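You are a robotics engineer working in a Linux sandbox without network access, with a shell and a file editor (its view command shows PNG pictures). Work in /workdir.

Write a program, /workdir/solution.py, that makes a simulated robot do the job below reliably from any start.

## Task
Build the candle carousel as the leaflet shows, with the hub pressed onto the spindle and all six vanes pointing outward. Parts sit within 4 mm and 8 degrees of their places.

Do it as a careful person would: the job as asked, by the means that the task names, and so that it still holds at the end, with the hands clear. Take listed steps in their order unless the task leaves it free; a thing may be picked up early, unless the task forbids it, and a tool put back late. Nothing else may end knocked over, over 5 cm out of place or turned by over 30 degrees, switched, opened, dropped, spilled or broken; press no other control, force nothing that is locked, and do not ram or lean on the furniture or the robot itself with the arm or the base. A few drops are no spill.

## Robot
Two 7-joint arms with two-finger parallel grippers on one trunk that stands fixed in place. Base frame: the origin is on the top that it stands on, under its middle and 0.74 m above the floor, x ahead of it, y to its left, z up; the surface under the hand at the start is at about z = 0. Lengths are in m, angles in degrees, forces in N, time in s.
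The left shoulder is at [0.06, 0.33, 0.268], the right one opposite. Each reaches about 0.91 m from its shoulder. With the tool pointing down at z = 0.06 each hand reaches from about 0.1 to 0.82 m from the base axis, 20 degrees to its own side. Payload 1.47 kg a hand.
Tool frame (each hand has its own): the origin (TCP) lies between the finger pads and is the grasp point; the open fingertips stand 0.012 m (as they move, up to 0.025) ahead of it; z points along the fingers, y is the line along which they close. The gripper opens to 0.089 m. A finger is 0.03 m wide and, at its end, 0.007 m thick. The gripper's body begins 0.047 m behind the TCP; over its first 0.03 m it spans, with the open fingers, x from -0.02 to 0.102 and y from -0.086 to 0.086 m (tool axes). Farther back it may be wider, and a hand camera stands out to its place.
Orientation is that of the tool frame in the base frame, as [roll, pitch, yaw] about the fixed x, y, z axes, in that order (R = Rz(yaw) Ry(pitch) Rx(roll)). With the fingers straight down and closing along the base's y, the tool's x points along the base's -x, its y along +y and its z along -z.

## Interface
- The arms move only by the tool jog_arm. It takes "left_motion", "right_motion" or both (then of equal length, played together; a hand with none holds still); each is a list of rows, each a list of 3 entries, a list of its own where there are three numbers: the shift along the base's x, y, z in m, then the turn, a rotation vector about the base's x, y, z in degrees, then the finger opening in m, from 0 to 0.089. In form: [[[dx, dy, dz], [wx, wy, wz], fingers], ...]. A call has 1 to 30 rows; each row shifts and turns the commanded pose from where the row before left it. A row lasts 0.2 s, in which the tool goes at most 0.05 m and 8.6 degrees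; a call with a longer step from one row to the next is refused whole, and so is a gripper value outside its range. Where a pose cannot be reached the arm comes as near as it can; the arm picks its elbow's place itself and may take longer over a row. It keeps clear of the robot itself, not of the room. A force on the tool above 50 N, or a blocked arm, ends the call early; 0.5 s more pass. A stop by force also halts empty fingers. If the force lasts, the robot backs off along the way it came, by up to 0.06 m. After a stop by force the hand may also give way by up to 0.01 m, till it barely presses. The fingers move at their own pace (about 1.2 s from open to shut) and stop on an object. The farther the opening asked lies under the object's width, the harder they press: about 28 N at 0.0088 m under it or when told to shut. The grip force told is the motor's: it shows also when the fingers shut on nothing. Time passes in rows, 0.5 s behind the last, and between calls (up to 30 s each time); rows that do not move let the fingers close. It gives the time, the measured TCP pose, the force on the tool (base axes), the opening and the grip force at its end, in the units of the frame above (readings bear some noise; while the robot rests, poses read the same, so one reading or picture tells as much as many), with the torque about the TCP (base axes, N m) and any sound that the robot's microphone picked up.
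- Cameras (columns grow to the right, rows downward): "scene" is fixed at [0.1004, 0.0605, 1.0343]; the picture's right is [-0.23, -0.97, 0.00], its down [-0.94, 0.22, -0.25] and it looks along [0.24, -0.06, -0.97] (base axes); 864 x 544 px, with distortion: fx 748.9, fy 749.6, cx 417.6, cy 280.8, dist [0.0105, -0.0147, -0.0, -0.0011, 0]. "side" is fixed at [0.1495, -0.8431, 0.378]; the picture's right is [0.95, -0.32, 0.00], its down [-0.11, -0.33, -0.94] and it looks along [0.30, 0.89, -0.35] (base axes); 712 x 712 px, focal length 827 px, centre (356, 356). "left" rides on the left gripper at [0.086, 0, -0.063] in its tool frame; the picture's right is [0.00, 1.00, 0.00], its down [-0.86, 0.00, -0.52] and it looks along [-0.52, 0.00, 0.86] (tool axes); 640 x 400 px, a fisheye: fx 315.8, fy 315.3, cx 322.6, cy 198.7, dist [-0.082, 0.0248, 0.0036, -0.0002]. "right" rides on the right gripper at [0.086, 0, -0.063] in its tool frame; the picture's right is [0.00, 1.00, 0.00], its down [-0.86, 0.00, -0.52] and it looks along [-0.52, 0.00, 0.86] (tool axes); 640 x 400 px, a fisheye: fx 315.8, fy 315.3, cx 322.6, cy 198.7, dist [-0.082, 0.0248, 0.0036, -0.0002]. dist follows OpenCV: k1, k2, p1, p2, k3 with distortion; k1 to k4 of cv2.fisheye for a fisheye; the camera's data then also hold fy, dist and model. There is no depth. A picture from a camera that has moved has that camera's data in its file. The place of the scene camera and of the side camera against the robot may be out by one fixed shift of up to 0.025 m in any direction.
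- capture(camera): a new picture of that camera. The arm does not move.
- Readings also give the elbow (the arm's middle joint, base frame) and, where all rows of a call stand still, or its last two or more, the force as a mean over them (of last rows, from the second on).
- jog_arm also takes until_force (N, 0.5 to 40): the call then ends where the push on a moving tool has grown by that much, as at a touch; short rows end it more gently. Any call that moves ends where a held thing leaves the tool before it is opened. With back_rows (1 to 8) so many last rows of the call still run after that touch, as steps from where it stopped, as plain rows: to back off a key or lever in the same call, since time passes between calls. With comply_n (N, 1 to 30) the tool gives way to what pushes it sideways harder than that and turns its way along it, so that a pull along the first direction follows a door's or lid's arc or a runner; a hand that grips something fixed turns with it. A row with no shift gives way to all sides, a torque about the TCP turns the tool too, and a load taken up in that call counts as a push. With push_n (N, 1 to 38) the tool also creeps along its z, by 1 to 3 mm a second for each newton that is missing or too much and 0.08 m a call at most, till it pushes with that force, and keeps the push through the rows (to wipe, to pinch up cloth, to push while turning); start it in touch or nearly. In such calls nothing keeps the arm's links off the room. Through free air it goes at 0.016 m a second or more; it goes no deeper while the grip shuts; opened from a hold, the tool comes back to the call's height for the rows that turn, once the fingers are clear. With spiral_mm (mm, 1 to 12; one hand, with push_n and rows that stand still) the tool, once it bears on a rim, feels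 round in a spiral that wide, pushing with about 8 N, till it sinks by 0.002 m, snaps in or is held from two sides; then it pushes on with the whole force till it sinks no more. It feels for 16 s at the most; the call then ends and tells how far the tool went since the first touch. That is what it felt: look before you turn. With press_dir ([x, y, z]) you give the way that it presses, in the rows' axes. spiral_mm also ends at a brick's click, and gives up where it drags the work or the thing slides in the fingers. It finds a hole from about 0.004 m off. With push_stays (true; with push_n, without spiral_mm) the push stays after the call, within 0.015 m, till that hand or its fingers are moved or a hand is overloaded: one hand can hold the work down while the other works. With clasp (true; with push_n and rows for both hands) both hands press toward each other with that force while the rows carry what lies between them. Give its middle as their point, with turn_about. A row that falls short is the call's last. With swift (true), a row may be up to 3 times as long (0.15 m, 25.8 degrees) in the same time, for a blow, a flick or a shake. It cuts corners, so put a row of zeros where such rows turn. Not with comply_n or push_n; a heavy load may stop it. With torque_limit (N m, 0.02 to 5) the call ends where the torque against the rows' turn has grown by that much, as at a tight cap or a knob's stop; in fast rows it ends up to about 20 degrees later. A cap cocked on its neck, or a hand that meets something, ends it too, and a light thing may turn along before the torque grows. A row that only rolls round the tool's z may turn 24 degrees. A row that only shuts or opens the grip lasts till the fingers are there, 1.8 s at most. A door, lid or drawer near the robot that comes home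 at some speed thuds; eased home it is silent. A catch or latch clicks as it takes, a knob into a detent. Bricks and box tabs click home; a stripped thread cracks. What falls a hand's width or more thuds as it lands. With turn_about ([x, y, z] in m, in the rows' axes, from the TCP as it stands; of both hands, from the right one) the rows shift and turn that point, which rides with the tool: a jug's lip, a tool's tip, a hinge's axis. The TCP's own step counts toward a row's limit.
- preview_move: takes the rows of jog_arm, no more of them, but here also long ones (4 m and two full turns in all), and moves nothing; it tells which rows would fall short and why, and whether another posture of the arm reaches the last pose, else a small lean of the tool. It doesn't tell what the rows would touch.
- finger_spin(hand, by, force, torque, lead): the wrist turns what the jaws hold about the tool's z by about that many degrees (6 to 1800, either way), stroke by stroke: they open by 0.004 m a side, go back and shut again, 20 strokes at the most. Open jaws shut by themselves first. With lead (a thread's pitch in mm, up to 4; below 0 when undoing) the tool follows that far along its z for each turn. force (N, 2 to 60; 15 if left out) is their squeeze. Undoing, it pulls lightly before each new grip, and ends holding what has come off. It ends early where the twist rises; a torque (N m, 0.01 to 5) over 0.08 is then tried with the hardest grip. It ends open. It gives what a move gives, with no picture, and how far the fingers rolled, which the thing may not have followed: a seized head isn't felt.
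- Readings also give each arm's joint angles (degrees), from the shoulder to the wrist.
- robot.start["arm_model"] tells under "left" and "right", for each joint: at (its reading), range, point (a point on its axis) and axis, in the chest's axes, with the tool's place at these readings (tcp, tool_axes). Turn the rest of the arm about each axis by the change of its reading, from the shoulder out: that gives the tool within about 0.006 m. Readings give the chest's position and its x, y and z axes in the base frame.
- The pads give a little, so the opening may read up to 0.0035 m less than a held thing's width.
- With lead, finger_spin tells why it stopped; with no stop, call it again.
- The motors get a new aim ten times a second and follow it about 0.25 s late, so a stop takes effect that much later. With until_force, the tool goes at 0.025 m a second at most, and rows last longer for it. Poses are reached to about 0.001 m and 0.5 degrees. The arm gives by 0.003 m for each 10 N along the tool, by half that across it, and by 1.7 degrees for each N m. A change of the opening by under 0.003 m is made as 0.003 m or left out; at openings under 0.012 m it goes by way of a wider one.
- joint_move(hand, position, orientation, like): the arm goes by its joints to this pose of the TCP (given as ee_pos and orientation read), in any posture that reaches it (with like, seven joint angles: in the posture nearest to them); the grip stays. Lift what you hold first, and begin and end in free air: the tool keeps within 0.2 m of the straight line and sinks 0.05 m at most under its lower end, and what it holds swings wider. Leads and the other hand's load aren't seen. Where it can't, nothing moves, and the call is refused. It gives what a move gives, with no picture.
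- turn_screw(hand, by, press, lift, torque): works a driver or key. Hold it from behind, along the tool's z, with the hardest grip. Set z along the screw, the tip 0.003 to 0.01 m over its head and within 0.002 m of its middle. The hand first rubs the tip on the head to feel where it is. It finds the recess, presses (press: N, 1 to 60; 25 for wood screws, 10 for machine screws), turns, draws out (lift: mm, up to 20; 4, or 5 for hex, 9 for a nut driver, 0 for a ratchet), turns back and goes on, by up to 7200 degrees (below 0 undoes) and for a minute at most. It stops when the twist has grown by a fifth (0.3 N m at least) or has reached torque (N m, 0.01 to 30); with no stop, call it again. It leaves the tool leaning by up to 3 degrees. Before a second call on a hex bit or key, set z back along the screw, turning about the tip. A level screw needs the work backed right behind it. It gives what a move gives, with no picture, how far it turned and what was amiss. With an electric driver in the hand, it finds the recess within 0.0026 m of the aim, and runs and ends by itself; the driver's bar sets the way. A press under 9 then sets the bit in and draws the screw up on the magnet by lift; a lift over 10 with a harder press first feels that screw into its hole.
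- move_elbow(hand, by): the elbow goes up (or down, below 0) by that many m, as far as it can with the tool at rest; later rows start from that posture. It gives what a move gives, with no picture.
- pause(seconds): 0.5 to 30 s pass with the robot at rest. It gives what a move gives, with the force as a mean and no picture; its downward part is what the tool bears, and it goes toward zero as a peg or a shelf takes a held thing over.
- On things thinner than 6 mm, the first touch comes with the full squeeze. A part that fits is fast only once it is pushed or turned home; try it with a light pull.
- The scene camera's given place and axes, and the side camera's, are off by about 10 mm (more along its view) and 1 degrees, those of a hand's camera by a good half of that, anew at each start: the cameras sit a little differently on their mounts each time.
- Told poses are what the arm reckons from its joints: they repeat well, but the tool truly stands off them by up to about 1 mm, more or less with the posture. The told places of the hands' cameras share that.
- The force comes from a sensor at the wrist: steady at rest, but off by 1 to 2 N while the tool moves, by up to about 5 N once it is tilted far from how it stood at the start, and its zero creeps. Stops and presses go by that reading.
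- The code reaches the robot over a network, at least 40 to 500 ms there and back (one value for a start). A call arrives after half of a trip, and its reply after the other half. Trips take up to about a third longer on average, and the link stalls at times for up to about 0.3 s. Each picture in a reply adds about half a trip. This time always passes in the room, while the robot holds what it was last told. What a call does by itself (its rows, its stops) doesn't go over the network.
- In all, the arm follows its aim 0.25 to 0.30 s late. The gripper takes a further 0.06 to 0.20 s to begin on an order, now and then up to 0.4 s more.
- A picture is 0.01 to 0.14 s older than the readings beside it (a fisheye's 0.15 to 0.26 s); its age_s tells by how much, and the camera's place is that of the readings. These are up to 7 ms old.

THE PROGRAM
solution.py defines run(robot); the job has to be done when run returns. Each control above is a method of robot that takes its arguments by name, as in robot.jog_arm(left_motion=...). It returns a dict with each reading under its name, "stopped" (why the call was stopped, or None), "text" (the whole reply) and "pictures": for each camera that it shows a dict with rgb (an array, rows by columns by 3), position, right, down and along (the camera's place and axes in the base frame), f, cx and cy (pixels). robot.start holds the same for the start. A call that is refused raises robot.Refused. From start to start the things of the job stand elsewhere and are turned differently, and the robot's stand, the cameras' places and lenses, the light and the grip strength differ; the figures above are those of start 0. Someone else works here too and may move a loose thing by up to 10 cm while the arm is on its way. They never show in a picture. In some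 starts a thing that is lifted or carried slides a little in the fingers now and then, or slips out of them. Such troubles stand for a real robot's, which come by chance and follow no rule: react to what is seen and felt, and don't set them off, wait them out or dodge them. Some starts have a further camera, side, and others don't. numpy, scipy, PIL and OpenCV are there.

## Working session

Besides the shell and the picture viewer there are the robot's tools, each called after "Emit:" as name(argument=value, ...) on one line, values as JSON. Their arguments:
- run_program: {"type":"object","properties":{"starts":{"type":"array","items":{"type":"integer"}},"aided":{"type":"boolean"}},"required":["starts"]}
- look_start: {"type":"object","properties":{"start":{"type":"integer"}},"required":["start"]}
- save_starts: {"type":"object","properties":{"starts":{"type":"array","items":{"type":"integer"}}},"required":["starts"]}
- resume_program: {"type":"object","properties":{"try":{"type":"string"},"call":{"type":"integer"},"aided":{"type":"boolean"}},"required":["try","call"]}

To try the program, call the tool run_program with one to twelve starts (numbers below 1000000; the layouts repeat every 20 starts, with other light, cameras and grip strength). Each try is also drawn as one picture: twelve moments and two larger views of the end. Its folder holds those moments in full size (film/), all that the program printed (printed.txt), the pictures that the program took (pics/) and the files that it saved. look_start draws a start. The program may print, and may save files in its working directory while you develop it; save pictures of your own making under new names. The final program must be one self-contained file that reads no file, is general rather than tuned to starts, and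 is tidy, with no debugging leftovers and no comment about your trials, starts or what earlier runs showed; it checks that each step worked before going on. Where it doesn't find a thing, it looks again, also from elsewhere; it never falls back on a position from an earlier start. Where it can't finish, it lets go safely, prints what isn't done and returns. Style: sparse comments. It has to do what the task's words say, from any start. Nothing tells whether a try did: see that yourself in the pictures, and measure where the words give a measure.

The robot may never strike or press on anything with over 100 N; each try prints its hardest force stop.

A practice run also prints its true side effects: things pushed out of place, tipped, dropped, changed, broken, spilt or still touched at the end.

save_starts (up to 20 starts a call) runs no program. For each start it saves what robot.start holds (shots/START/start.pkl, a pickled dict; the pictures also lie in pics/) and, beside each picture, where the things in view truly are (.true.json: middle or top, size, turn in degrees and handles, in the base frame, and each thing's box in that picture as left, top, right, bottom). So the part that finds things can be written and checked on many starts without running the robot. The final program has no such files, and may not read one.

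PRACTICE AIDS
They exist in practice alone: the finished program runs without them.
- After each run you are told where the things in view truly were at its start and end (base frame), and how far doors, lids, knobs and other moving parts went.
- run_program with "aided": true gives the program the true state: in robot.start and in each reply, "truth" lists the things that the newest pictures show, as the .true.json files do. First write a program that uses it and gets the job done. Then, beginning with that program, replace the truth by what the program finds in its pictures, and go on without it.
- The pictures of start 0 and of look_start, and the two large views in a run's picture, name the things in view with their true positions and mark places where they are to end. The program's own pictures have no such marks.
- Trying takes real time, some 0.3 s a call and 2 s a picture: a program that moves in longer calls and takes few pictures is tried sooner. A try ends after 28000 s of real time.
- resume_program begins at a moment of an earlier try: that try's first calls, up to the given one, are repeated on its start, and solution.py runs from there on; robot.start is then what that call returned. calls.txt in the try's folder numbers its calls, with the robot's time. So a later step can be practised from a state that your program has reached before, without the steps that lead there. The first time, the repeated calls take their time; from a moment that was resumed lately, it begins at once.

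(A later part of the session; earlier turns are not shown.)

```bash
cd /workdir && cat src/c_vision.py src/d_arm.py
```

```text
# ---------------------------------------------------------------- pictures

class Shot:
    """A hand camera's picture with its lens, the pose that the robot told and the fingers' opening."""

    def __init__(self, picture, gap):
        raw = picture['rgb'].astype(np.float32)
        self.rgb = cv2.GaussianBlur(raw, (0, 0), 0.6)
        logs = np.log(cv2.GaussianBlur(raw, (0, 0), 1.0) + 6)
        self.tones = np.dstack([logs[..., :2].mean(axis=2), logs @ np.float32([-1, 2, -1])])
        self.focal = np.array([picture['f'], picture.get('fy', picture['f'])])
        self.centre = np.array([picture['cx'], picture['cy']])
        self.dist = np.asarray(picture['dist'], float)
        axes = np.column_stack([picture['right'], picture['down'], picture['along']])
        self.told = frame(picture['position'], Rotation.from_matrix(axes).as_matrix())
        self.tool = self.told @ inverse(MOUNT)
        self.gap = gap
        self.fingers = placed(finger_solids(gap), self.tool)
        self.correct(frame())

    def correct(self, fix):
        self.pose = self.told @ fix
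        self.view = inverse(self.pose)

    def project(self, points):
        """Pixels of points given in the camera's frame."""
        across = np.maximum(np.hypot(points[..., 0], points[..., 1]), 1e-9)
        a = np.arctan2(across, points[..., 2])
        b, k = a * a, self.dist
        scale = a * (1 + b * (k[0] + b * (k[1] + b * (k[2] + b * k[3])))) / across
        return points[..., :2] * scale[..., None] * self.focal + self.centre

    def covers(self, pixels, margin=4):
        height, width = self.rgb.shape[:2]
        u, v = pixels[..., 0], pixels[..., 1]
        return ((u > margin) & (u < width - 1 - margin) & (v > margin) & (v < height - 1 - margin)
                & (np.linalg.norm(pixels - self.centre, axis=-1) < 0.485 * width - margin))

    @staticmethod
    def sample(image, pixels):
        pixels = pixels.astype(np.float32)
        return cv2.remap(image, pixels[..., 0], pixels[..., 1], cv2.INTER_LINEAR, borderMode=cv2.BORDER_REPLICATE)

    def layer(self, grid, z, image):
        """The picture laid onto a grid at one height; not a number where it shows nothing of it."""
        points = grid + Z * z
        pixels = self.project(apply(self.view, points))
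        sparse = points[::3, ::3]
        behind = hidden(self.pose[:3, 3], sparse.reshape(-1, 3), self.fingers).reshape(sparse.shape[:2])
        behind = behind.repeat(3, 0).repeat(3, 1)[:grid.shape[0], :grid.shape[1]]
        out = self.sample(image, pixels)
        out[behind | ~self.covers(pixels)] = np.nan
        return out

    def trace(self, rows, T):
        """Pixels, steps along the edge and outward normals of an outline whose frame is T in the camera's."""
        at = self.project(apply(T, rows[:, :3]))
        along = self.project(apply(T, rows[:, :3] + 0.1 * rows[:, 3:6])) - at
        out = self.project(apply(T, rows[:, :3] + 1e-4 * rows[:, 6:9])) - at
        normal = unit(along)[:, ::-1] * [1, -1]
        span = np.clip(4 * np.linalg.norm(along, axis=1, keepdims=True), 1.0, 3.5)
        return at, unit(along) * span, normal * np.where(np.sum(normal * out, axis=1) < 0, -1, 1)[:, None]

    def slopes(self, at, along, normal, tone, reach):
        """Offsets along each normal, and how steeply the colour falls there as the tone asks."""
        steps = np.arange(-reach - 1.5, reach + 1.6, 0.5)
        path = at[:, None] + steps[:, None] * normal[:, None]
        colour = sum(self.sample(self.rgb, path + k * along[:, None]) for k in (-1, -0.5, 0, 0.5, 1)) / 5
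        mean = colour.mean(axis=1, keepdims=True) + 12
        fall = colour[:, :-4] - colour[:, 4:]
        bright, yellow = fall.sum(axis=2) / mean.sum(axis=2), (fall / mean) @ [-1, 2, -1]
        return steps[2:-2], tone[:, :1] * bright + tone[:, 1:2] * yellow + tone[:, 2:] * np.abs(bright)

    def edges(self, at, along, normal, tone, reach):
        """Offset and contrast of the best edge within reach along each normal."""
        steps, slope = self.slopes(at, along, normal, tone, reach)
        steps, before, middle, after = steps[1:-1], slope[:, :-2], slope[:, 1:-1], slope[:, 2:]
        peaks = np.where((middle >= before) & (middle > after) & (middle > 0), middle, 0)
        best = np.argmax(peaks * np.exp(-0.7 * (steps / reach) ** 2), axis=1)
        i = np.arange(len(at)), best
        bend = np.minimum(before[i] - 2 * middle[i] + after[i], -1e-6)
        return steps[best] + np.clip(0.25 * (before[i] - after[i]) / bend, -0.5, 0.5), peaks[i]


class Fit:
    """Robust least-squares match of outlines to pictures.

    A view is (shot, place, shape, solids): place(x) is the shape's frame in the camera's, shape(eye) is its
    outline and the solids, in its frame, may hide it. x has a prior about zero; a spread of zero fixes it.
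    """

    def __init__(self, views, spread, start=None, reaches=(6, 4, 2.5, 2)):
        self.views, spread = views, np.asarray(spread, float)
        self.x = np.zeros(len(spread)) if start is None else np.array(start, float)
        free = np.flatnonzero(spread)
        # The last unknown lets all edges lie a little out or in, as blur and shading make them.
        prior = np.diag(np.r_[spread[free], 0.15] ** -2.0)
        self.error = spread.copy()
        for reach in reaches:
            self.marks = [self.measure(view, reach) for view in views]
            trust = np.concatenate([mark[3] for mark in self.marks])
            miss = self.misses(self.x)
            slopes = np.column_stack([(self.misses(self.x + 0.01 * e) - miss) / 0.01 for e in np.eye(len(spread))[free]]
                                     + [np.ones(len(miss))])
            step = np.zeros(len(prior))
            for width in np.array([1.0, 0.7, 0.5, 0.45, 0.45, 0.45]) * reach:
                weight = 2.5 * trust / (1 + ((miss + slopes @ step) / width) ** 2) ** 2
                normal = slopes.T @ (slopes * weight[:, None]) + prior
                step = -np.linalg.solve(normal, slopes.T @ (weight * miss) + prior @ np.r_[self.x[free], 0])
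            self.x[free] += step[:-1]
            self.error[free] = np.sqrt(np.diag(np.linalg.inv(normal)))[:-1]
        self.good = (np.abs(miss + slopes @ step) < 1.0) & (trust > 0.3)
        self.count = int(self.good.sum())
        self.score = self.count / max(len(self.good), 20)

    def measure(self, view, reach):
        shot, place, shape, solids = view
        T = place(self.x)
        eye = inverse(T)[:3, 3]
        rows = shape(eye)
        at, along, normal = shot.trace(rows, T)
        seen = np.flatnonzero(shot.covers(at) & ~hidden(eye, rows[:, :3], solids))
        if not len(seen):
            return rows[seen, :3], at[seen], normal[seen], np.zeros(0)
        offset, contrast = shot.edges(at[seen], along[seen], normal[seen], rows[seen, 9:], reach)
        return rows[seen, :3], at[seen] + offset[:, None] * normal[seen], normal[seen], np.clip((contrast - 0.03) / 0.12, 0, 1)

    def misses(self, x):
        return np.concatenate([np.sum((shot.project(apply(place(x), points)) - found) * normal, axis=1)
                               for (shot, place, _, _), (points, found, normal, _) in zip(self.views, self.marks)])


def likeliest(shot, rows, frames, count=3):
    """Indices of the frames (in the camera's) at which an outline best lies on the picture's edges."""
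    scores = []
    for T in frames:
        at, _, normal = shot.trace(rows, T)
        ends = shot.sample(shot.tones, np.stack([at - 2.5 * normal, at + 2.5 * normal], axis=1))
        fall = ends[:, 0] - ends[:, 1]
        slope = np.sum(fall * rows[:, 9:11], axis=1) + rows[:, 11] * np.abs(fall[:, 0])
        scores.append(np.mean(np.clip(slope, -0.1, 0.35) * shot.covers(at)))
    return np.argsort(scores)[::-1][:count]


def search(shots, kind, rest, turns, low, high, count=8, cell=2 * MM):
    """The best-scoring places of a part that rests in a given way between two corners of the table."""
    pad = int(np.ceil(np.abs(apply(rest, kind.marks[:, :6].reshape(-1, 3))[:, :2]).max() * 1.42 / cell)) + 1
    size = np.ceil((np.array(high) - low) / cell).astype(int)
    xs, ys = (low[k] + cell * np.arange(-pad, size[k] + pad) for k in (0, 1))
    grid = np.stack(np.broadcast_arrays(xs[:, None], ys[None], 0.0), axis=-1)
    layers = {}

    def window(k, point, weights):
        key = k, round(point[2] / cell)
        if key not in layers:
            layers[key] = shots[k].layer(grid, key[1] * cell, shots[k].tones)
        if key + weights not in layers:
            layers[key + weights] = layers[key] @ np.float32(weights)
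        i, j = pad + np.round(point[:2] / cell).astype(int)
        return layers[key + weights][i:i + size[0], j:j + size[1]]

    best, best_turn = np.full(size, -1, np.float32), np.zeros(size)
    for angle in turns:
        T = spin(angle) @ rest
        total, seen = np.zeros(size, np.float32), np.zeros(size, np.float32)
        for inside, outside, weights in zip(apply(T, kind.marks[:, :3]), apply(T, kind.marks[:, 3:6]), kind.marks[:, 6:]):
            for k in range(len(shots)):
                step = window(k, inside, tuple(weights)) - window(k, outside, tuple(weights))
                valid = step == step
                np.add(total, np.clip(np.minimum(step, 4 - step), -0.5, 1), out=total, where=valid)
                seen += valid
        score = total / np.maximum(seen, 0.85 * min(len(shots), 2) * len(kind.marks))
        best_turn[score > best] = angle
        best = np.maximum(best, score)
    found = []
    for _ in range(count):
        i, j = np.unravel_index(np.argmax(best), best.shape)
        found.append((float(best[i, j]), frame(grid[i + pad, j + pad]) @ spin(best_turn[i, j]) @ rest))
        best[max(i - 10, 0):i + 11, max(j - 10, 0):j + 11] = -1
    return found


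# ---------------------------------------------------------------- the arms

class Trouble(Exception):
    """A move or a step did not go as planned."""


class Slipped(Trouble):
    """The part has left the fingers."""


def split(T):
    """A tool's turn as its lean from straight down (a rotation vector) and its yaw."""
    tilt = swing(-Z, T[:3, 2])
    return tilt, heading(turn(-tilt) @ -T[:3, 0])


def tool_at(position, yaw, tilt=(0, 0, 0)):
    return frame(position, turn(tilt) @ turn(Z * yaw) @ DOWN)


def viewpoint(target, distance, yaw, slope):
    """The tool pose whose camera looks at a target along a heading, sloping so far from straight down."""
    axes = turn(Z * yaw) @ turn(Y * (22 - slope)) @ DOWN
    return frame(target - distance * turn(Z * yaw) @ turn(Y * -slope) @ -Z - axes @ MOUNT[:3, 3], axes)


class Arm:
    def __init__(self, robot, side):
        self.robot, self.side, self.sign = robot, side, 1 if side == 'left' else -1
        self.shoulder = np.array([0.06, 0.33 * self.sign, 0.268])
        self.home = tool_at([0.39, 0.48 * self.sign, 0.36], 130 * self.sign)
        self.fix, self.slack = frame(), np.zeros(6)
        self.load, self.grip, self.heard = None, None, ''
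        self.read(robot.start)
        self.opening, self.aim = min(self.gap, 89), self.reading

    def read(self, reply):
        axes = Rotation.from_euler('xyz', reply[self.side + '_orientation'], degrees=True).as_matrix()
        self.reading = frame(reply[self.side + '_ee_pos'], axes)
        self.gap = reply[self.side + '_finger_gap'] / MM
        self.force = np.array(reply[self.side + '_wrist_force'])
        self.elbow = reply[self.side + '_elbow'][2]
        self.heard += str(reply.get('heard') or '')

    @property
    def pose(self):
        return shifted(self.reading, self.slack)

    def look(self):
        shot = Shot(self.robot.capture(camera=self.side)['pictures'][self.side], self.gap)
        shot.correct(self.fix)
        self.slack = offset(self.reading, shot.tool)
        return shot

    def wrist(self, T):
        return apply(T, Z * -0.247) - self.shoulder

    def twist(self, T):
        """About how far the last joint is wound, from 0 to 360 degrees."""
        return self.sign * (split(T)[1] - heading(self.wrist(T))) % 360

    def strain(self, T):
        """Zero for an easy pose, one at the edge of the arm's reach."""
        reach = np.linalg.norm(self.wrist(T))
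        return max(0, (0.30 - reach) / 0.07, (reach - 0.58) / 0.08, (abs(self.twist(T) - 180) - 120) / 46)

    def between(self, A, B, step=0.04):
        """Poses from A to B, with the hand turning the way that its last joint allows."""
        (tilt_a, yaw_a), (tilt_b, yaw_b) = split(A), split(B)
        yaw = wrap(yaw_b - yaw_a)
        if abs(yaw) > 25:
            yaw = self.sign * (self.twist(B) - self.twist(A)) + wrap(heading(self.wrist(B)) - heading(self.wrist(A)))
        count = int(np.ceil(max(apart(A, B) / step, np.hypot(yaw, np.linalg.norm(tilt_b - tilt_a)) / 8, 1)))
        return [tool_at(A[:3, 3] + s * (B[:3, 3] - A[:3, 3]), yaw_a + s * yaw, tilt_a + s * (tilt_b - tilt_a))
                for s in np.arange(1, count + 1) / count]

    def play(self, poses, **options):
        """Goes through the poses; true if a force that was asked for ended the move."""
        goals = [shifted(T, -self.slack) for T in poses]
        rows = [[(B[:3, 3] - A[:3, 3]).tolist(), turn_of(B[:3, :3] @ A[:3, :3].T).tolist(), float(self.opening * MM)]
                for A, B in zip([self.aim] + goals, goals)]
        for first in range(0, len(rows), 30):
            reply = self.robot.jog_arm(**{self.side + '_motion': rows[first:first + 30]}, **options)
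            self.read(reply)
            if reply['stopped']:
                self.aim = self.reading
                if 'as much as was asked' in reply['stopped']:
                    return True
                raise (Slipped if 'left the tool' in reply['stopped'] else Trouble)(reply['stopped'])
        # The arm rests a little off its aim each time, so only part of a small miss is corrected.
        miss = offset(goals[-1], self.reading)
        share = 0 if options or np.linalg.norm(self.force) > 2.5 else 0.4 if np.abs(miss).max() < 1.8 else 1
        self.aim = shifted(goals[-1], share * miss)
        return False

    @property
    def aimed(self):
        return shifted(self.aim, self.slack)

    def go(self, goal, step=0.04):
        self.play(self.between(self.aimed, goal, step) + [goal])

    def feel(self, goal, force, step=1.5 * MM):
        return self.play(self.between(self.aimed, goal, step), until_force=force)

    def open(self, opening):
        self.opening = opening
        self.play([self.aimed])
```

```bash
cd /workdir && cat src/e_world.py dev/shim.py
```

```text
# ---------------------------------------------------------------- what is on the table

TABLE = (0.09, -0.46), (0.53, 0.46)
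ROBOT = np.vstack([balls([[x, 0, z] for z in range(0, 700, 40) for x in (0, 15)], 58),
                   balls([[60, y, z] for z in range(0, 330, 50) for y in (-330, 330)], 75)])


class Thing:
    """A part, at a pose in the frame of the part that carries it or else in the base frame."""

    def __init__(self, kind, pose):
        self.kind, self.local, self.rest, self.support = kind, pose, pose, None

    @property
    def pose(self):
        return self.support.pose @ self.local if self.support else self.local

    def put(self, pose):
        self.local = inverse(self.support.pose) @ pose if self.support else pose

    def settled(self):
        """The pose at which the part would rest in its present place."""
        axes = turn(swing(self.local[:3, :3] @ self.rest[2, :3], Z)) @ self.local[:3, :3]
        local = frame([*self.local[:2, 3], self.rest[2, 3]], axes)
        return self.support.pose @ local if self.support else local

    def room(self, pose=None):
        T = self.pose if pose is None else pose
        return np.column_stack([apply(T, self.kind.room[:, :3]), self.kind.room[:, 3]])


def gap_between(a, b):
    """The least distance between two sets of balls."""
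    return float((np.linalg.norm(a[:, None, :3] - b[None, :, :3], axis=2) - a[:, 3:] - b[:, 3]).min())


def overlap(eye, a, b):
    """The share of the balls a that another ball lies before or behind, seen from the eye."""
    (ua, ra), (ub, rb) = ((unit(s[:, :3] - eye), s[:, 3] / np.linalg.norm(s[:, :3] - eye, axis=1)) for s in (a, b))
    return float(np.mean((np.linalg.norm(ua[:, None] - ub, axis=2) < ra[:, None] + rb).any(axis=1)))


def clearance(tool, boxes, obstacles):
    """The least distance of the hand's boxes from a set of balls."""
    points = apply(inverse(tool), obstacles[:, :3])
    outside = np.maximum(boxes[:, None, 0] - points, points - boxes[:, None, 1]).clip(0)
    return float((np.linalg.norm(outside, axis=2) - obstacles[:, 3]).min())


def lowest(tool, boxes):
    """The height of the lowest corner of the hand's boxes."""
    return float((boxes * tool[2, :3]).min(axis=1).sum(axis=1).min() + tool[2, 3])


def match(kind, pose, shots, spread, others=(), reaches=(6, 4, 2.5, 2)):
    """Fits a standing part near a pose; the others' solids may hide it."""
    back = inverse(pose)
    fit = Fit([(shot, lambda x, shot=shot: shot.view @ shifted(pose, x), kind.outline,
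                kind.solids + placed(shot.fingers + list(others), back)) for shot in shots], spread, reaches=reaches)
    fit.pose = shifted(pose, fit.x)
    return fit


def match_held(kind, grip, shot):
    """Fits a part between the fingers, at the pose that it had in the tool's frame or where it may have slid."""
    view = shot.view @ shot.tool

    def attempt(x, spread):
        start = nudge(x) @ grip
        fingers = placed(finger_solids(shot.gap), inverse(start))
        fit = Fit([(shot, lambda x: view @ nudge(x) @ grip, kind.outline, kind.solids + fingers)], spread, x)
        fit.pose = nudge(fit.x) @ grip
        return fit

    firm = attempt(np.zeros(6), (0.6, 0.15, 0.6, 0.25, 0.4, 0.3))
    eye = inverse(view @ grip)[:3, 3]
    rows = kind.outline(eye)
    rows = rows[~hidden(eye, rows[:, :3], kind.solids + placed(finger_solids(shot.gap), inverse(grip)))]
    slides = np.array([[x, 0, z, 0, pitch, 0] for x in (-8, -4, 0, 4, 8) for z in range(-16, 21, 2) for pitch in range(-12, 13, 2)], float)
    best = likeliest(shot, rows, [view @ nudge(x) @ grip for x in slides], 3)
    loose = max((attempt(x, (3, 0.15, 8, 0.25, 5, 0.3)) for x in [firm.x, *slides[best]]), key=lambda fit: fit.count)
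    return firm, loose


def finger_view(shot):
    rows = finger_outline(shot.gap)
    return shot, lambda x: inverse(MOUNT @ nudge(x)) @ frame(np.array(x[-3:]) * MM + X * 0.4 * MM), lambda eye: rows, []


def fix_by_fingers(shot):
    """How the camera sits on its mount, roughly, from where it sees the fingers."""
    across, along = np.arange(-13.5, 13.6, 1.5), np.arange(-32, 33, 4)
    shifts = np.array([[x, y, z, 0, 0, 0, 0, 0, 0] for z in along for x in across for y in across])
    best = likeliest(shot, finger_outline(shot.gap), [frame(-x[:3] * MM) @ inverse(MOUNT) for x in shifts], 4)
    fits = [Fit([finger_view(shot)], [10, 10, 20, 0.3, 0.3, 0.3, 0, 0, 0], shifts[i], (4, 3, 2, 2)) for i in best]
    return max(fits, key=lambda fit: fit.count)


def fix_by_base(shots, base, rough):
    """How the camera sits on its mount, from the fingers and the carousel's base seen from several sides."""
    views = [(shot, lambda x, shot=shot: inverse(shot.told @ nudge(x)) @ shifted(base, x[6:12]), Base.outline,
              Base.solids + placed(shot.fingers, inverse(base))) for shot in shots]
    spread = [10, 10, 20, 0.7, 0.7, 0.7, 5, 5, 0.2, 0.05, 0.05, 3, 0.2, 0.05, 0.2]
    return Fit(views + [finger_view(shot) for shot in shots], spread, np.r_[rough[:6], np.zeros(9)], (8, 6, 4, 2.5, 2, 2))


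# ================= development only =================
import os, pickle, time, traceback
np.set_printoptions(precision=2, suppress=True, linewidth=220)
_S = dict(n=0, pic=0, fit=0, t=0.0, log=[], truth={})


def _p(T):
    return f'{T[:3, 3] / MM} yaw {heading(T[:3, 0]):.1f} lean {swing(Z, T[:3, 2] * np.sign(T[2, 2]))[:2]}'


class Logged:
    def __init__(self, robot):
        self.robot, self.start, self.Refused = robot, robot.start, robot.Refused
        Logged.last = self
        _S['log'].append(('start', {}, self.strip(robot.start)))

    def strip(self, r):
        for t in r.get('truth') or []:
            _S['truth'].setdefault(t['name'], {})
        if r.get('truth'):
            _S['last_truth'] = r['truth']
        r = dict(r)
        r['pictures'] = {k: dict(v, rgb=cv2.imencode('.png', v['rgb'], [cv2.IMWRITE_PNG_COMPRESSION, 1])[1]) for k, v in (r.get('pictures') or {}).items()}
        return r

    def __getattr__(self, name):
        def call(**kw):
            r = getattr(self.robot, name)(**kw)
            _S['n'] += 1
            _S['log'].append((name, kw, self.strip(r)))
            side = 'left' if 'left_motion' in kw or kw.get('hand') == 'left' else 'right'
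            if name == 'capture':
                _S['pic'] += 1
                print(f"  #{_S['n']} capture {kw['camera']}")
            elif name == 'pause':
                pass
            elif name == 'preview_move':
                print(f"  #{_S['n']} preview {r['text'][:150]}")
            else:
                rows = kw.get(side + '_motion', [])
                opts = {k: v for k, v in kw.items() if 'motion' not in k}
                extra = [l for l in r['text'].split('\n') if not l.startswith(('left_', 'right_', 'time', 'chest')) and 'joints allow' not in l]
                print(f"  #{_S['n']} t{r['time']:.0f} {name[:3]} {side[0]} {len(rows)}r {opts or ''} p{np.array(r[side + '_ee_pos']) / MM} o{np.array(r[side + '_orientation'])}"
                      f" F{np.array(r[side + '_wrist_force'])} gap {r[side + '_finger_gap'] / MM:.1f}/{r[side + '_grasp_force']:.0f} q{np.round(r[side + '_joint angles']).astype(int)} e{r[side + '_elbow'][2]:.2f} {' '.join(extra)[:400]}")
            return r
        return call


def overlay(fit, tag):
    ims = []
    for (shot, place, shape, solids), (pts, found, normal, trust) in zip(fit.views, fit.marks):
        if not len(pts):
            continue
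        at = shot.project(apply(place(fit.x), pts))
        lo = np.clip(at.min(0) - 25, 0, None).astype(int); hi = np.minimum(at.max(0) + 25, [640, 400]).astype(int)
        k = min(6.0, 640 / max(hi[0] - lo[0], 1), 560 / max(hi[1] - lo[1], 1))
        im = cv2.resize(np.clip(shot.rgb[lo[1]:hi[1], lo[0]:hi[0]] * 1.25, 0, 255).astype(np.uint8), None, fx=k, fy=k, interpolation=cv2.INTER_CUBIC)
        miss = np.sum((at - found) * normal, axis=1)
        for a, m, t in zip(at, miss, trust):
            c = (0, 255, 0) if abs(m) < 1 and t > 0.3 else (255, 0, 0) if t > 0.3 else (60, 120, 255)
            cv2.circle(im, tuple(np.round(((a - lo + 0.5) * k - 0.5) * 16).astype(int)), 22, c, -1, cv2.LINE_AA, 4)
        ims.append(im)
    if ims:
        h = max(i.shape[0] for i in ims)
        im = np.hstack([np.pad(i, ((0, h - i.shape[0]), (0, 4), (0, 0))) for i in ims[-4:]])
        os.makedirs('fits', exist_ok=True)
        cv2.imwrite(f"fits/{_S['n']:03d}_{tag}.jpg", im[..., ::-1], [cv2.IMWRITE_JPEG_QUALITY, 88])


def dbg(tag, fit=None, *more):
    if isinstance(fit, Fit):
        print(f'    {tag}: score {fit.score:.2f} n {fit.count} x {fit.x}', _p(fit.pose) if hasattr(fit, 'pose') and not tag.startswith(('held', 'slid')) else '', *more)
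        overlay(fit, tag.replace(' ', '_'))
    else:
        print('    ' + tag, *[_p(m) if isinstance(m, np.ndarray) and m.shape == (4, 4) else m for m in ((fit,) + more if fit is not None else more)])


NAMES = dict(base='carousel base', pillar='pillar', taper='beeswax taper', spindle='tree spindle', bridge='top bridge', hub='vane hub', vane='vane')
MIDDLE = dict(base=(0, 0, 20), pillar=(0, 0, 88.5), taper=(0, 0, 40), spindle=(0, 0, 110), bridge=(0, 0, 6), hub=(0, 0, 20.5), vane=(46, 0, 0.4))


def true_error(kind, pose):
    if not _S.get('last_truth'):
        return ''
    c = apply(pose, np.array(MIDDLE[kind.name]) * MM)
    t = min((t for t in _S['last_truth'] if t['name'] == NAMES[kind.name]), key=lambda t: np.linalg.norm(c - t['centre']))
    return f"TRUE{np.round((c - t['centre']) / MM, 1)} yaw {t['yaw']} tilt {t['tilt']}"


def checkpoint(job):
    job.robot.pause(seconds=0.5)
    arms = [{k: v for k, v in a.__dict__.items() if k not in ('robot', 'load')} for a in job.arms]
    things = [(t.kind.__name__, dict(t.__dict__, kind=None, support=job.things.index(t.support) if t.support else None)) for t in job.things]
    pickle.dump((things, arms), open(f"state_{_S['n']}.pkl", 'wb'))
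    print(f"CHECKPOINT {_S['n']}")


def restore(job, path):
    things, arms = pickle.load(open(path, 'rb'))
    for name, d in things:
        job.things.append(Thing(globals()[name], frame()))
    for t, (name, d) in zip(job.things, things):
        if 'local' in d:
            t.local, t.rest, t.support = d['local'], d['rest'], None if d['support'] is None else job.things[d['support']]
        else:
            t.support = job.things[0] if d['seated'] else None
            t.put(d['pose']); t.rest = frame(t.local[:3, 3]) if t.support else t.kind.rests[0]
    for a, d in zip(job.arms, arms):
        a.__dict__.update({k: v for k, v in d.items() if k != 'home'})
    _S['n'] = int(path.split('_')[-1][:-4])


def reseat(job):
    for t in job.things:
        if t.support:
            seat = min((s for s in job.seats if s.kind is t.kind), key=lambda s: apart(s.place, t.local))
            seat.thing = t
            if t.kind is not Hub:
                t.rest = seat.place


_run = run
import builtins
_out = []


def print(*a):
    text = ' '.join(str(x) for x in a)
    _out.append(text)
    if REPLAY or not text.startswith(('  ', 'CHECK')):
        builtins.print(text)


def run(robot):
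    t0 = time.time(); c0 = time.process_time()
    try:
        _run(Logged(robot))
    except Exception:
        print(traceback.format_exc().strip().split('\n')[-1]); _out.append(traceback.format_exc())
        if not REPLAY:
            lg = Logged.last
            lg.pause(seconds=1.5); lg.capture(camera='scene'); lg.capture(camera='left'); lg.capture(camera='right')
    finally:
        if not REPLAY:
            pickle.dump(_S['log'], open('log.pkl', 'wb'))
            open('trace.txt', 'w').write('\n'.join(_out) + '\n')
        print(f"calls {_S['n']} pics {_S['pic']} wall {time.time() - t0:.0f} cpu {time.process_time() - c0:.0f}")
```

```bash
cd /workdir && sed -n 1,400p src/f_job.py
```

```text
# ---------------------------------------------------------------- the job

RACKS = 32 * MM
ASIDE = [(0, 0), (0, 0), (1.2, 0), (-1.2, 0), (0, 1), (0, -1), (2.4, 0), (-2.4, 0), (0, 0)]
SIGHTING = {Bridge: (0.15, 0.15, 0.1, 0.02, 0.02, 0.1), Hub: (0.15, 0.15, 0.1, 0.02, 0.02, 0.1), Vane: (3, 3, 1, 0.7, 0.7, 8)}
COUNTS = {Base: 1, Spindle: 1, Vane: 6, Hub: 1, Bridge: 1, Taper: 4, Pillar: 2}


class Missing(Trouble):
    def __init__(self, thing):
        super().__init__(f'the {thing.kind.name} is not where it was')
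        self.thing = thing


class Seat:
    def __init__(self, kind, support, at, yaw=0):
        self.kind, self.support, self.place, self.thing = kind, support, frame(np.array(at) * MM) @ spin(yaw), None


def centred(grip, hold):
    """The pose that a part takes in the tool's frame once the fingers have squared it up."""
    x = offset(frame(), grip @ hold)
    return nudge(x * [1, 0, 1, 0, 1, 0]) @ inverse(hold)


class Job:
    def __init__(self, robot):
        self.robot = robot
        self.arms = [Arm(robot, 'left'), Arm(robot, 'right')]
        self.things, self.seats = [], []

    def all(self, kind):
        return [thing for thing in self.things if thing.kind is kind]

    def obstacles(self, *without):
        return np.vstack([ROBOT] + [thing.room() for thing in self.things if thing not in without])

    def solids(self, *without):
        return [solid for thing in self.things if thing not in without for solid in placed(thing.kind.solids, thing.pose)]

    # ------------------------------------------------------------ moving

    def park(self, arm):
        if apart(arm.pose, arm.home) > 0.02:
            self.travel(arm, arm.home)

    def use(self, arm):
        for other in self.arms:
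            if other is not arm:
                self.park(other)

    def route(self, arm, goal):
        """The lowest free way to a place over the goal."""
        obstacles, boxes = self.obstacles(arm.load), hand_boxes(max(arm.gap, arm.opening))

        def room(T):
            least = min(clearance(T, boxes, obstacles), lowest(T, boxes) - RACKS)
            if arm.load:
                held = arm.load.room(T @ arm.grip)
                least = min(least, gap_between(held, obstacles), (held[:, 2] - held[:, 3]).min() - RACKS)
            return least

        for margin in (14 * MM, 6 * MM):
            for height in np.arange(min(arm.pose[2, 3], goal[2, 3]), 0.47, 0.015):
                A, B = (raised(T, max(0, height - T[2, 3])) for T in (arm.aimed, goal))
                middle = [0.36, (A[1, 3] + B[1, 3]) / 2, max(A[2, 3], B[2, 3])]
                for keys in ([A, B], [A, frame(A[:3, 3], B[:3, :3]), B], [A, frame(B[:3, 3], A[:3, :3]), B],
                             [A, frame(middle, A[:3, :3]), frame(middle, B[:3, :3]), B]):
                    if min(room(A), room(B)) > margin and all(room(T) > margin and arm.strain(T) < 1.3 for P, Q in zip(keys, keys[1:])
                                                              for T in arm.between(P, Q, 0.012)):
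                        return keys
        raise Trouble('no free way')

    def travel(self, arm, goal, down=True):
        keys = [arm.aimed] + self.route(arm, goal) + [goal] * down
        poses = []
        for A, B in zip(keys, keys[1:]):
            if np.abs(offset(A, B)).max() > 0.1:
                poses += arm.between(A, B) + [B]
        if poses:
            arm.play(poses)

    # ------------------------------------------------------------ looking

    def overview(self, arm):
        shots = []
        for x, y, yaw, slope in ((0.3, 0.0, 260, 15), (0.28, 0.2, 190, 22), (0.33, 0.3, 100, 25), (0.35, 0.25, 35, 22)):
            arm.go(viewpoint(np.array([x, y * arm.sign, 0]), 0.42, yaw * arm.sign, slope), 0.045)
            shots.append(arm.look())
        return shots

    def calibrate(self, arm):
        shots = self.overview(arm)
        rough = max((fix_by_fingers(shot) for shot in shots[:2]), key=lambda fit: fit.count)
        dbg('fingers', rough)  #dev
        arm.fix = nudge(rough.x)
        for shot in shots:
            shot.correct(arm.fix)
        score, base = search(shots, Base, Base.rests[0], Base.turns, *TABLE, count=1, cell=3 * MM)[0]
        close = []
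        for yaw, slope, opening in ((20, 30, 89), (130, 12, 45), (240, 30, 24)):
            arm.opening = opening
            arm.go(viewpoint(base[:3, 3] + Z * 0.02, 0.22, yaw * arm.sign, slope), 0.045)
            close.append(arm.look())
        base = match(Base, base, close[:1], Base.spread, reaches=(10, 6, 4, 2)).pose
        fit = fix_by_base(close + shots[:1], base, rough.x)
        dbg('calibration', fit, score)  #dev
        arm.fix = nudge(fit.x)
        for shot in shots:
            shot.correct(arm.fix)
        arm.opening = 89
        arm.go(raised(arm.pose, arm.home[2, 3] - arm.pose[2, 3]), 0.045)
        return shots

    def fit(self, thing, shots, spread=None):
        others = self.solids(thing, *(arm.load for arm in self.arms))
        others += [solid for arm in self.arms if arm.load for solid in placed(arm.load.kind.solids, arm.pose @ arm.grip)]
        if not thing.support and lean(thing.pose) < 30:
            others += placed(thing.kind.rack, thing.settled())
        return match(thing.kind, thing.settled(), shots, spread or thing.kind.spread, others)

    def survey(self, shots):
        for kind, count in COUNTS.items():
            found = []
            for score, pose in search(shots, kind, kind.rests[0], kind.turns, *TABLE, count + 4, kind.cell * MM):
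                thing = Thing(kind, pose)
                fit = self.fit(thing, sorted(shots, key=lambda shot: apart(shot.pose, pose))[:4])
                thing.put(fit.pose)
                found.append((fit.score + score, fit.score, thing))
            for total, score, thing in sorted(found, key=lambda entry: -entry[0]):
                if score > 0.45 and len(self.all(kind)) < count and gap_between(thing.room(), self.obstacles()) > -6 * MM:
                    self.things.append(thing)
                    dbg(f'{kind.name} {total:.2f} {score:.2f}', thing.pose)  #dev

    def views(self, arm, target, distance, slope, count):
        """Pictures of a place from several sides."""
        poses = [viewpoint(target, distance, yaw, slope) for yaw in range(0, 360, 15)]
        costs = np.array([self.cost(arm, T, arm.opening, self.obstacles()) for T in poses])
        chosen = []
        for _ in range(count):
            best = int(np.argmin(costs))
            chosen.append(poses[best])
            costs += 2 * np.cos(np.radians(15 * (np.arange(24) - best))) ** 2
        shots = []
        for T in sorted(chosen, key=lambda T: abs(arm.twist(T) - arm.twist(arm.pose))):
            self.travel(arm, T)
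            shots.append(arm.look())
        return shots

    def recheck(self, thing, shots, spread=None):
        fit = self.fit(thing, shots, spread)
        dbg(thing.kind.name, fit, true_error(thing.kind, fit.pose))  #dev
        if fit.score < 0.4:
            raise Missing(thing)
        thing.put(fit.pose)

    def regrip(self, arm, shot):
        firm, loose = match_held(arm.load.kind, arm.taken, shot)
        dbg('held ' + arm.load.kind.name, firm, true_error(arm.load.kind, shot.tool @ firm.pose))  #dev
        dbg('slid ' + arm.load.kind.name, loose, true_error(arm.load.kind, shot.tool @ loose.pose))  #dev
        if loose.count > 1.15 * firm.count + 2:
            arm.grip = arm.taken = loose.pose
        else:
            arm.grip = firm.pose

    def seek(self, thing):
        """Finds a part again around the place where it last was."""
        kind, near = thing.kind, thing.pose[:3, 3] * [1, 1, 0]
        arm = min(self.arms, key=lambda arm: np.linalg.norm(arm.shoulder - near) + 0.3 * (apart(arm.pose, arm.home) < 0.02))
        self.use(arm)
        arm.opening = 89
        shots = self.views(arm, np.clip(near, (0.24, -0.3, 0), (0.42, 0.3, 0)), 0.36, 20, 2)
        found = []
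        for rest in kind.rests:
            for score, pose in search(shots, kind, rest, kind.turns, near[:2] - 0.15, near[:2] + 0.15, COUNTS[kind] + 3, kind.cell * MM):
                thing.local = thing.rest = pose
                fit = self.fit(thing, shots)
                if fit.score > 0.5 and gap_between(thing.room(fit.pose), self.obstacles(thing)) > -6 * MM:
                    found.append((fit.score + score, fit.pose, rest))
        _, thing.local, thing.rest = max(found, key=lambda entry: entry[0])
        dbg('found', thing.pose, true_error(kind, thing.pose))  #dev

    # ------------------------------------------------------------ handling

    def cost(self, arm, tool, gap, obstacles):
        boxes = hand_boxes(gap)
        room = min(clearance(raised(tool, h), boxes, obstacles) for h in (0, 0.02, 0.04, 0.06))
        strain = max(arm.strain(tool), arm.strain(raised(tool, 0.06)))
        return strain ** 2 + 5 * max(0, strain - 0.8) + max(0, 1 - room / 0.025) ** 2 + 300 * max(0, 0.006 - room)

    def options(self, thing, seat):
        """Ways to bring a part to a seat: cost, arm, hold in the part's frame, the part's turn on the seat."""
        kind, place = thing.kind, seat.support.pose @ seat.place
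        obstacles, around = self.obstacles(thing), self.obstacles(thing, seat.support, *self.all(Spindle) * (kind is Hub))
        for arm in self.arms:
            for rank, hold in enumerate(kind.holds):
                picks = [(self.cost(arm, tool, kind.opening, obstacles) + 0.4 * overlap((tool @ MOUNT)[:3, 3], thing.room(), obstacles), arm.twist(tool), a)
                         for a in range(0, 360, kind.symmetry) for tool in [thing.pose @ spin(a) @ hold]]
                places = [(self.cost(arm, tool, kind.opening, around), arm.twist(tool), b)
                          for b in range(0, 360, kind.notch) for tool in [place @ spin(b) @ hold]]
                cost, a, b = min((first + second + abs(before - after) / 1500, a, b) for first, before, a in picks for second, after, b in places)
                yield cost + 0.15 * rank + 0.15 * (apart(arm.pose, arm.home) < 0.02), thing, seat, arm, spin(a) @ hold, spin(b - a)

    def take(self, arm, thing, hold):
        kind = thing.kind
        arm.opening = kind.opening
        self.travel(arm, raised(thing.pose @ hold, 0.055))
        self.recheck(thing, [arm.look()])
        arm.go(raised(thing.pose @ hold, 0.04))
        if arm.feel(thing.pose @ hold, 8, 5 * MM):
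            raise Trouble('the fingers met something')
        self.recheck(thing, [arm.look()])
        if apart(arm.pose, thing.pose @ hold) > 1.5 * MM:
            arm.go(thing.pose @ hold)
        arm.open(kind.squeeze)
        if not -4 < arm.gap - kind.width < 1.5:
            raise Trouble('the fingers missed it')
        arm.load = thing
        arm.grip = arm.taken = centred(inverse(arm.pose) @ thing.pose, hold)
        arm.go(raised(arm.aimed, 0.03), 0.01)

    def sight(self, arm, seat):
        """Measures the held part and what it goes onto in one picture."""
        shot = arm.look()
        self.regrip(arm, shot)
        self.recheck(seat.support, [shot], SIGHTING.get(seat.kind))

    def insert(self, arm, seat, goal, rim, floor=0):
        """Lowers the held part past a rim to a floor, both in mm over its seat, and tries a little aside after a miss."""
        kind = seat.kind
        force, clear = 4 if kind is Taper or floor else 10, True

        def height():
            return (arm.pose[2, 3] - goal()[2, 3]) / MM

        for along, across in ASIDE:
            yaw = split(goal())[1]
            aim = frame((level(yaw) * along + level(yaw + 90) * across) * MM) @ goal()
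            if clear:
                for over in (5, 2):
                    arm.go(raised(aim, (rim + over) * MM))
            else:
                aim = raised(arm.aimed, -height() * MM)
            arm.feel(raised(aim, (floor or -kind.slack) * MM), force * (1 if clear else 1.5))
            dbg(f'inserted {kind.name} {along} {across}', offset(goal(), arm.pose), arm.force, true_error(kind, arm.pose @ arm.grip))  #dev
            if height() > floor + 1.5:
                self.sight(arm, seat)
            if height() < floor + 2:
                return
            clear = not clear or height() > rim - 4
            if clear:
                arm.go(raised(arm.aimed, max(2, rim + 3 - height()) * MM), 0.01)
        raise Trouble(f'the {kind.name} did not go in')

    def bring(self, arm, seat, turned):
        kind = seat.kind

        def goal():
            return seat.support.pose @ seat.place @ turned @ inverse(arm.grip)

        def on_spindle():
            return frame(self.sway()) @ goal()

        hover = (kind.depth + 18) * MM
        self.travel(arm, raised(goal(), hover), down=False)
        for _ in range(4):
            self.sight(arm, seat)
            over = raised(goal(), arm.pose[2, 3] - goal()[2, 3])
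            if apart(arm.pose, over) < 5 * MM and apart(over, goal()) < hover + 0.04:
                break
            arm.play(arm.between(arm.aimed, over) + [over] + arm.between(over, raised(goal(), hover), 0.02))
        if kind is Bridge:
            self.insert(arm, seat, on_spindle, kind.depth, 45)
            self.insert(arm, seat, goal, 18)
        else:
            self.insert(arm, seat, on_spindle if kind is Hub else goal, kind.depth)

    def choose(self, seats):
        kind, support = seats[0].kind, seats[0].support
        free = [thing for thing in self.all(kind) if not thing.support]
        if kind is Vane:
            # The wheel will overhang the nearest vanes, so they go first and that side is filled last.
            stock = frame(np.mean([thing.pose[:3, 3] for thing in free], axis=0))
            free = [min(free, key=lambda thing: apart(thing.pose, support.pose))]
            seats = sorted(seats, key=lambda seat: apart(support.pose @ seat.place, stock))[2:] or seats
        return min((option for seat in seats for thing in free for option in self.options(thing, seat)), key=lambda option: option[0])

    def mount(self, seats):
        """Takes a part and puts it on one of the seats."""
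        cost, thing, seat, arm, hold, turned = self.choose(seats)
        kind, support = seat.kind, seat.support
        dbg(f'plan {kind.name} {arm.side} cost {cost:.2f}', thing.pose @ hold, support.pose @ seat.place @ turned @ hold)  #dev
        self.use(arm)
        if kind in (Bridge, Hub):
            self.inspect(arm)
        self.take(arm, thing, hold)
        arm.heard = ''
        self.bring(arm, seat, turned)
        arm.load = None
        thing.support, thing.rest, seat.thing = support, seat.place, thing
        thing.put(arm.pose @ arm.grip)
        arm.open(kind.opening)
        arm.go(raised(arm.aimed, 0.055), 0.015)
        self.recheck(thing, [arm.look()], (1, 1, 2, 1, 1, 3))
        dbg(f'result {kind.name}', offset(support.pose @ seat.place @ turned, thing.pose))  #dev
        if kind is Hub:
            self.press(arm, thing)
            self.recheck(thing, [arm.look()], (1, 1, 1.5, 1, 1, 5))
            thing.rest = thing.local
        elif kind is not Spindle:
            thing.local = seat.place @ turned
        checkpoint(self)  #dev

    def inspect(self, arm):
        base = self.all(Base)[0]
        arm.opening = 70
        shots = self.views(arm, apply(base.pose, Z * 0.19), 0.18, 42, 2)
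        self.recheck(base, shots)
        for seat in self.seats:
            if seat.kind in (Pillar, Spindle):
                seat.thing.local = seat.place
                self.recheck(seat.thing, shots, (0.3, 0.3, 0.4, 2, 2, 0))

    def sway(self):
        """How far the spindle's top stands off the base's axis."""
        return (apply(self.all(Spindle)[0].pose, Z * 0.22) - apply(self.all(Base)[0].pose, Z * 0.226)) * [1, 1, 0]

    def press(self, arm, hub):
        """Pushes the hub home by its cap, and keeps the tool on the spindle's axis while the arm gives."""
        tool = frame(apply(hub.pose, Z * (Hub.top + fingertip(17) + 2) * MM), arm.aimed[:3, :3])
        arm.opening = 36
        arm.go(raised(tool, 0.025))
        arm.feel(tool, 4, 3 * MM)
        arm.open(0)
        start, axis = arm.aimed, arm.pose[:3, 3]
        for _ in range(22):
            if 'snap' in arm.heard or arm.force[2] > 42:
                break
            arm.play([frame((axis - arm.pose[:3, 3]) * [1, 1, 0] - Z * 2 * MM) @ arm.aimed])
            dbg('press', true_error(Hub, hub.pose))  #dev
        arm.go(start, 4 * MM)
        arm.open(36)
        arm.go(raised(arm.aimed, 0.035), 0.015)

    def prepare(self):
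        left, right = self.arms
        for arm in self.arms:
            arm.go(raised(arm.pose, 0.36 - arm.pose[2, 3]))
        left.go(left.home)
        shots = self.calibrate(right)
        right.go(right.home)
        self.survey(shots + self.calibrate(left))

    def lay_out(self):
        base, hub = self.all(Base)[0], self.all(Hub)[0]
        # The right hand cannot turn to point straight away from its shoulder, so that way goes between two sockets.
        yaw = heading(base.pose[:3, 3] - self.arms[1].shoulder) + 30 - heading(base.pose[:3, 0])
        self.seats = ([Seat(Pillar, base, (x, 0, 7)) for x in (-62, 62)] + [Seat(Spindle, base, (0, 0, 6)), Seat(Bridge, base, (0, 0, 166))]
                      + [Seat(Taper, base, (*cup, 22)) for cup in Base.cups] + [Seat(Hub, base, (0, 0, 203), yaw)]
                      + [Seat(Vane, hub, level(a) * Hub.socket + Z * Hub.top, a) for a in range(0, 360, 60)])

    def due(self):
        """The empty seats of the leaflet's next step."""
        empty = [seat for seat in self.seats if not seat.thing]
        return [seat for seat in empty if seat.kind is empty[0].kind]

    def build(self):
        self.lay_out()
        reseat(self)  #dev
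        for _ in range(len(self.seats) + 5):
            if not self.due():
                return
            try:
                self.mount(self.due())
            except Missing as trouble:
                print(trouble)
                if any(arm.load for arm in self.arms) or trouble.thing.support:
                    raise
                self.seek(trouble.thing)


def run(robot):
    job = Job(robot)
    if RESUME:  #dev
        restore(job, RESUME)  #dev
    else:  #dev
        job.prepare()
        checkpoint(job)  #dev
    job.build()
    for arm in job.arms:
        job.park(arm)
```

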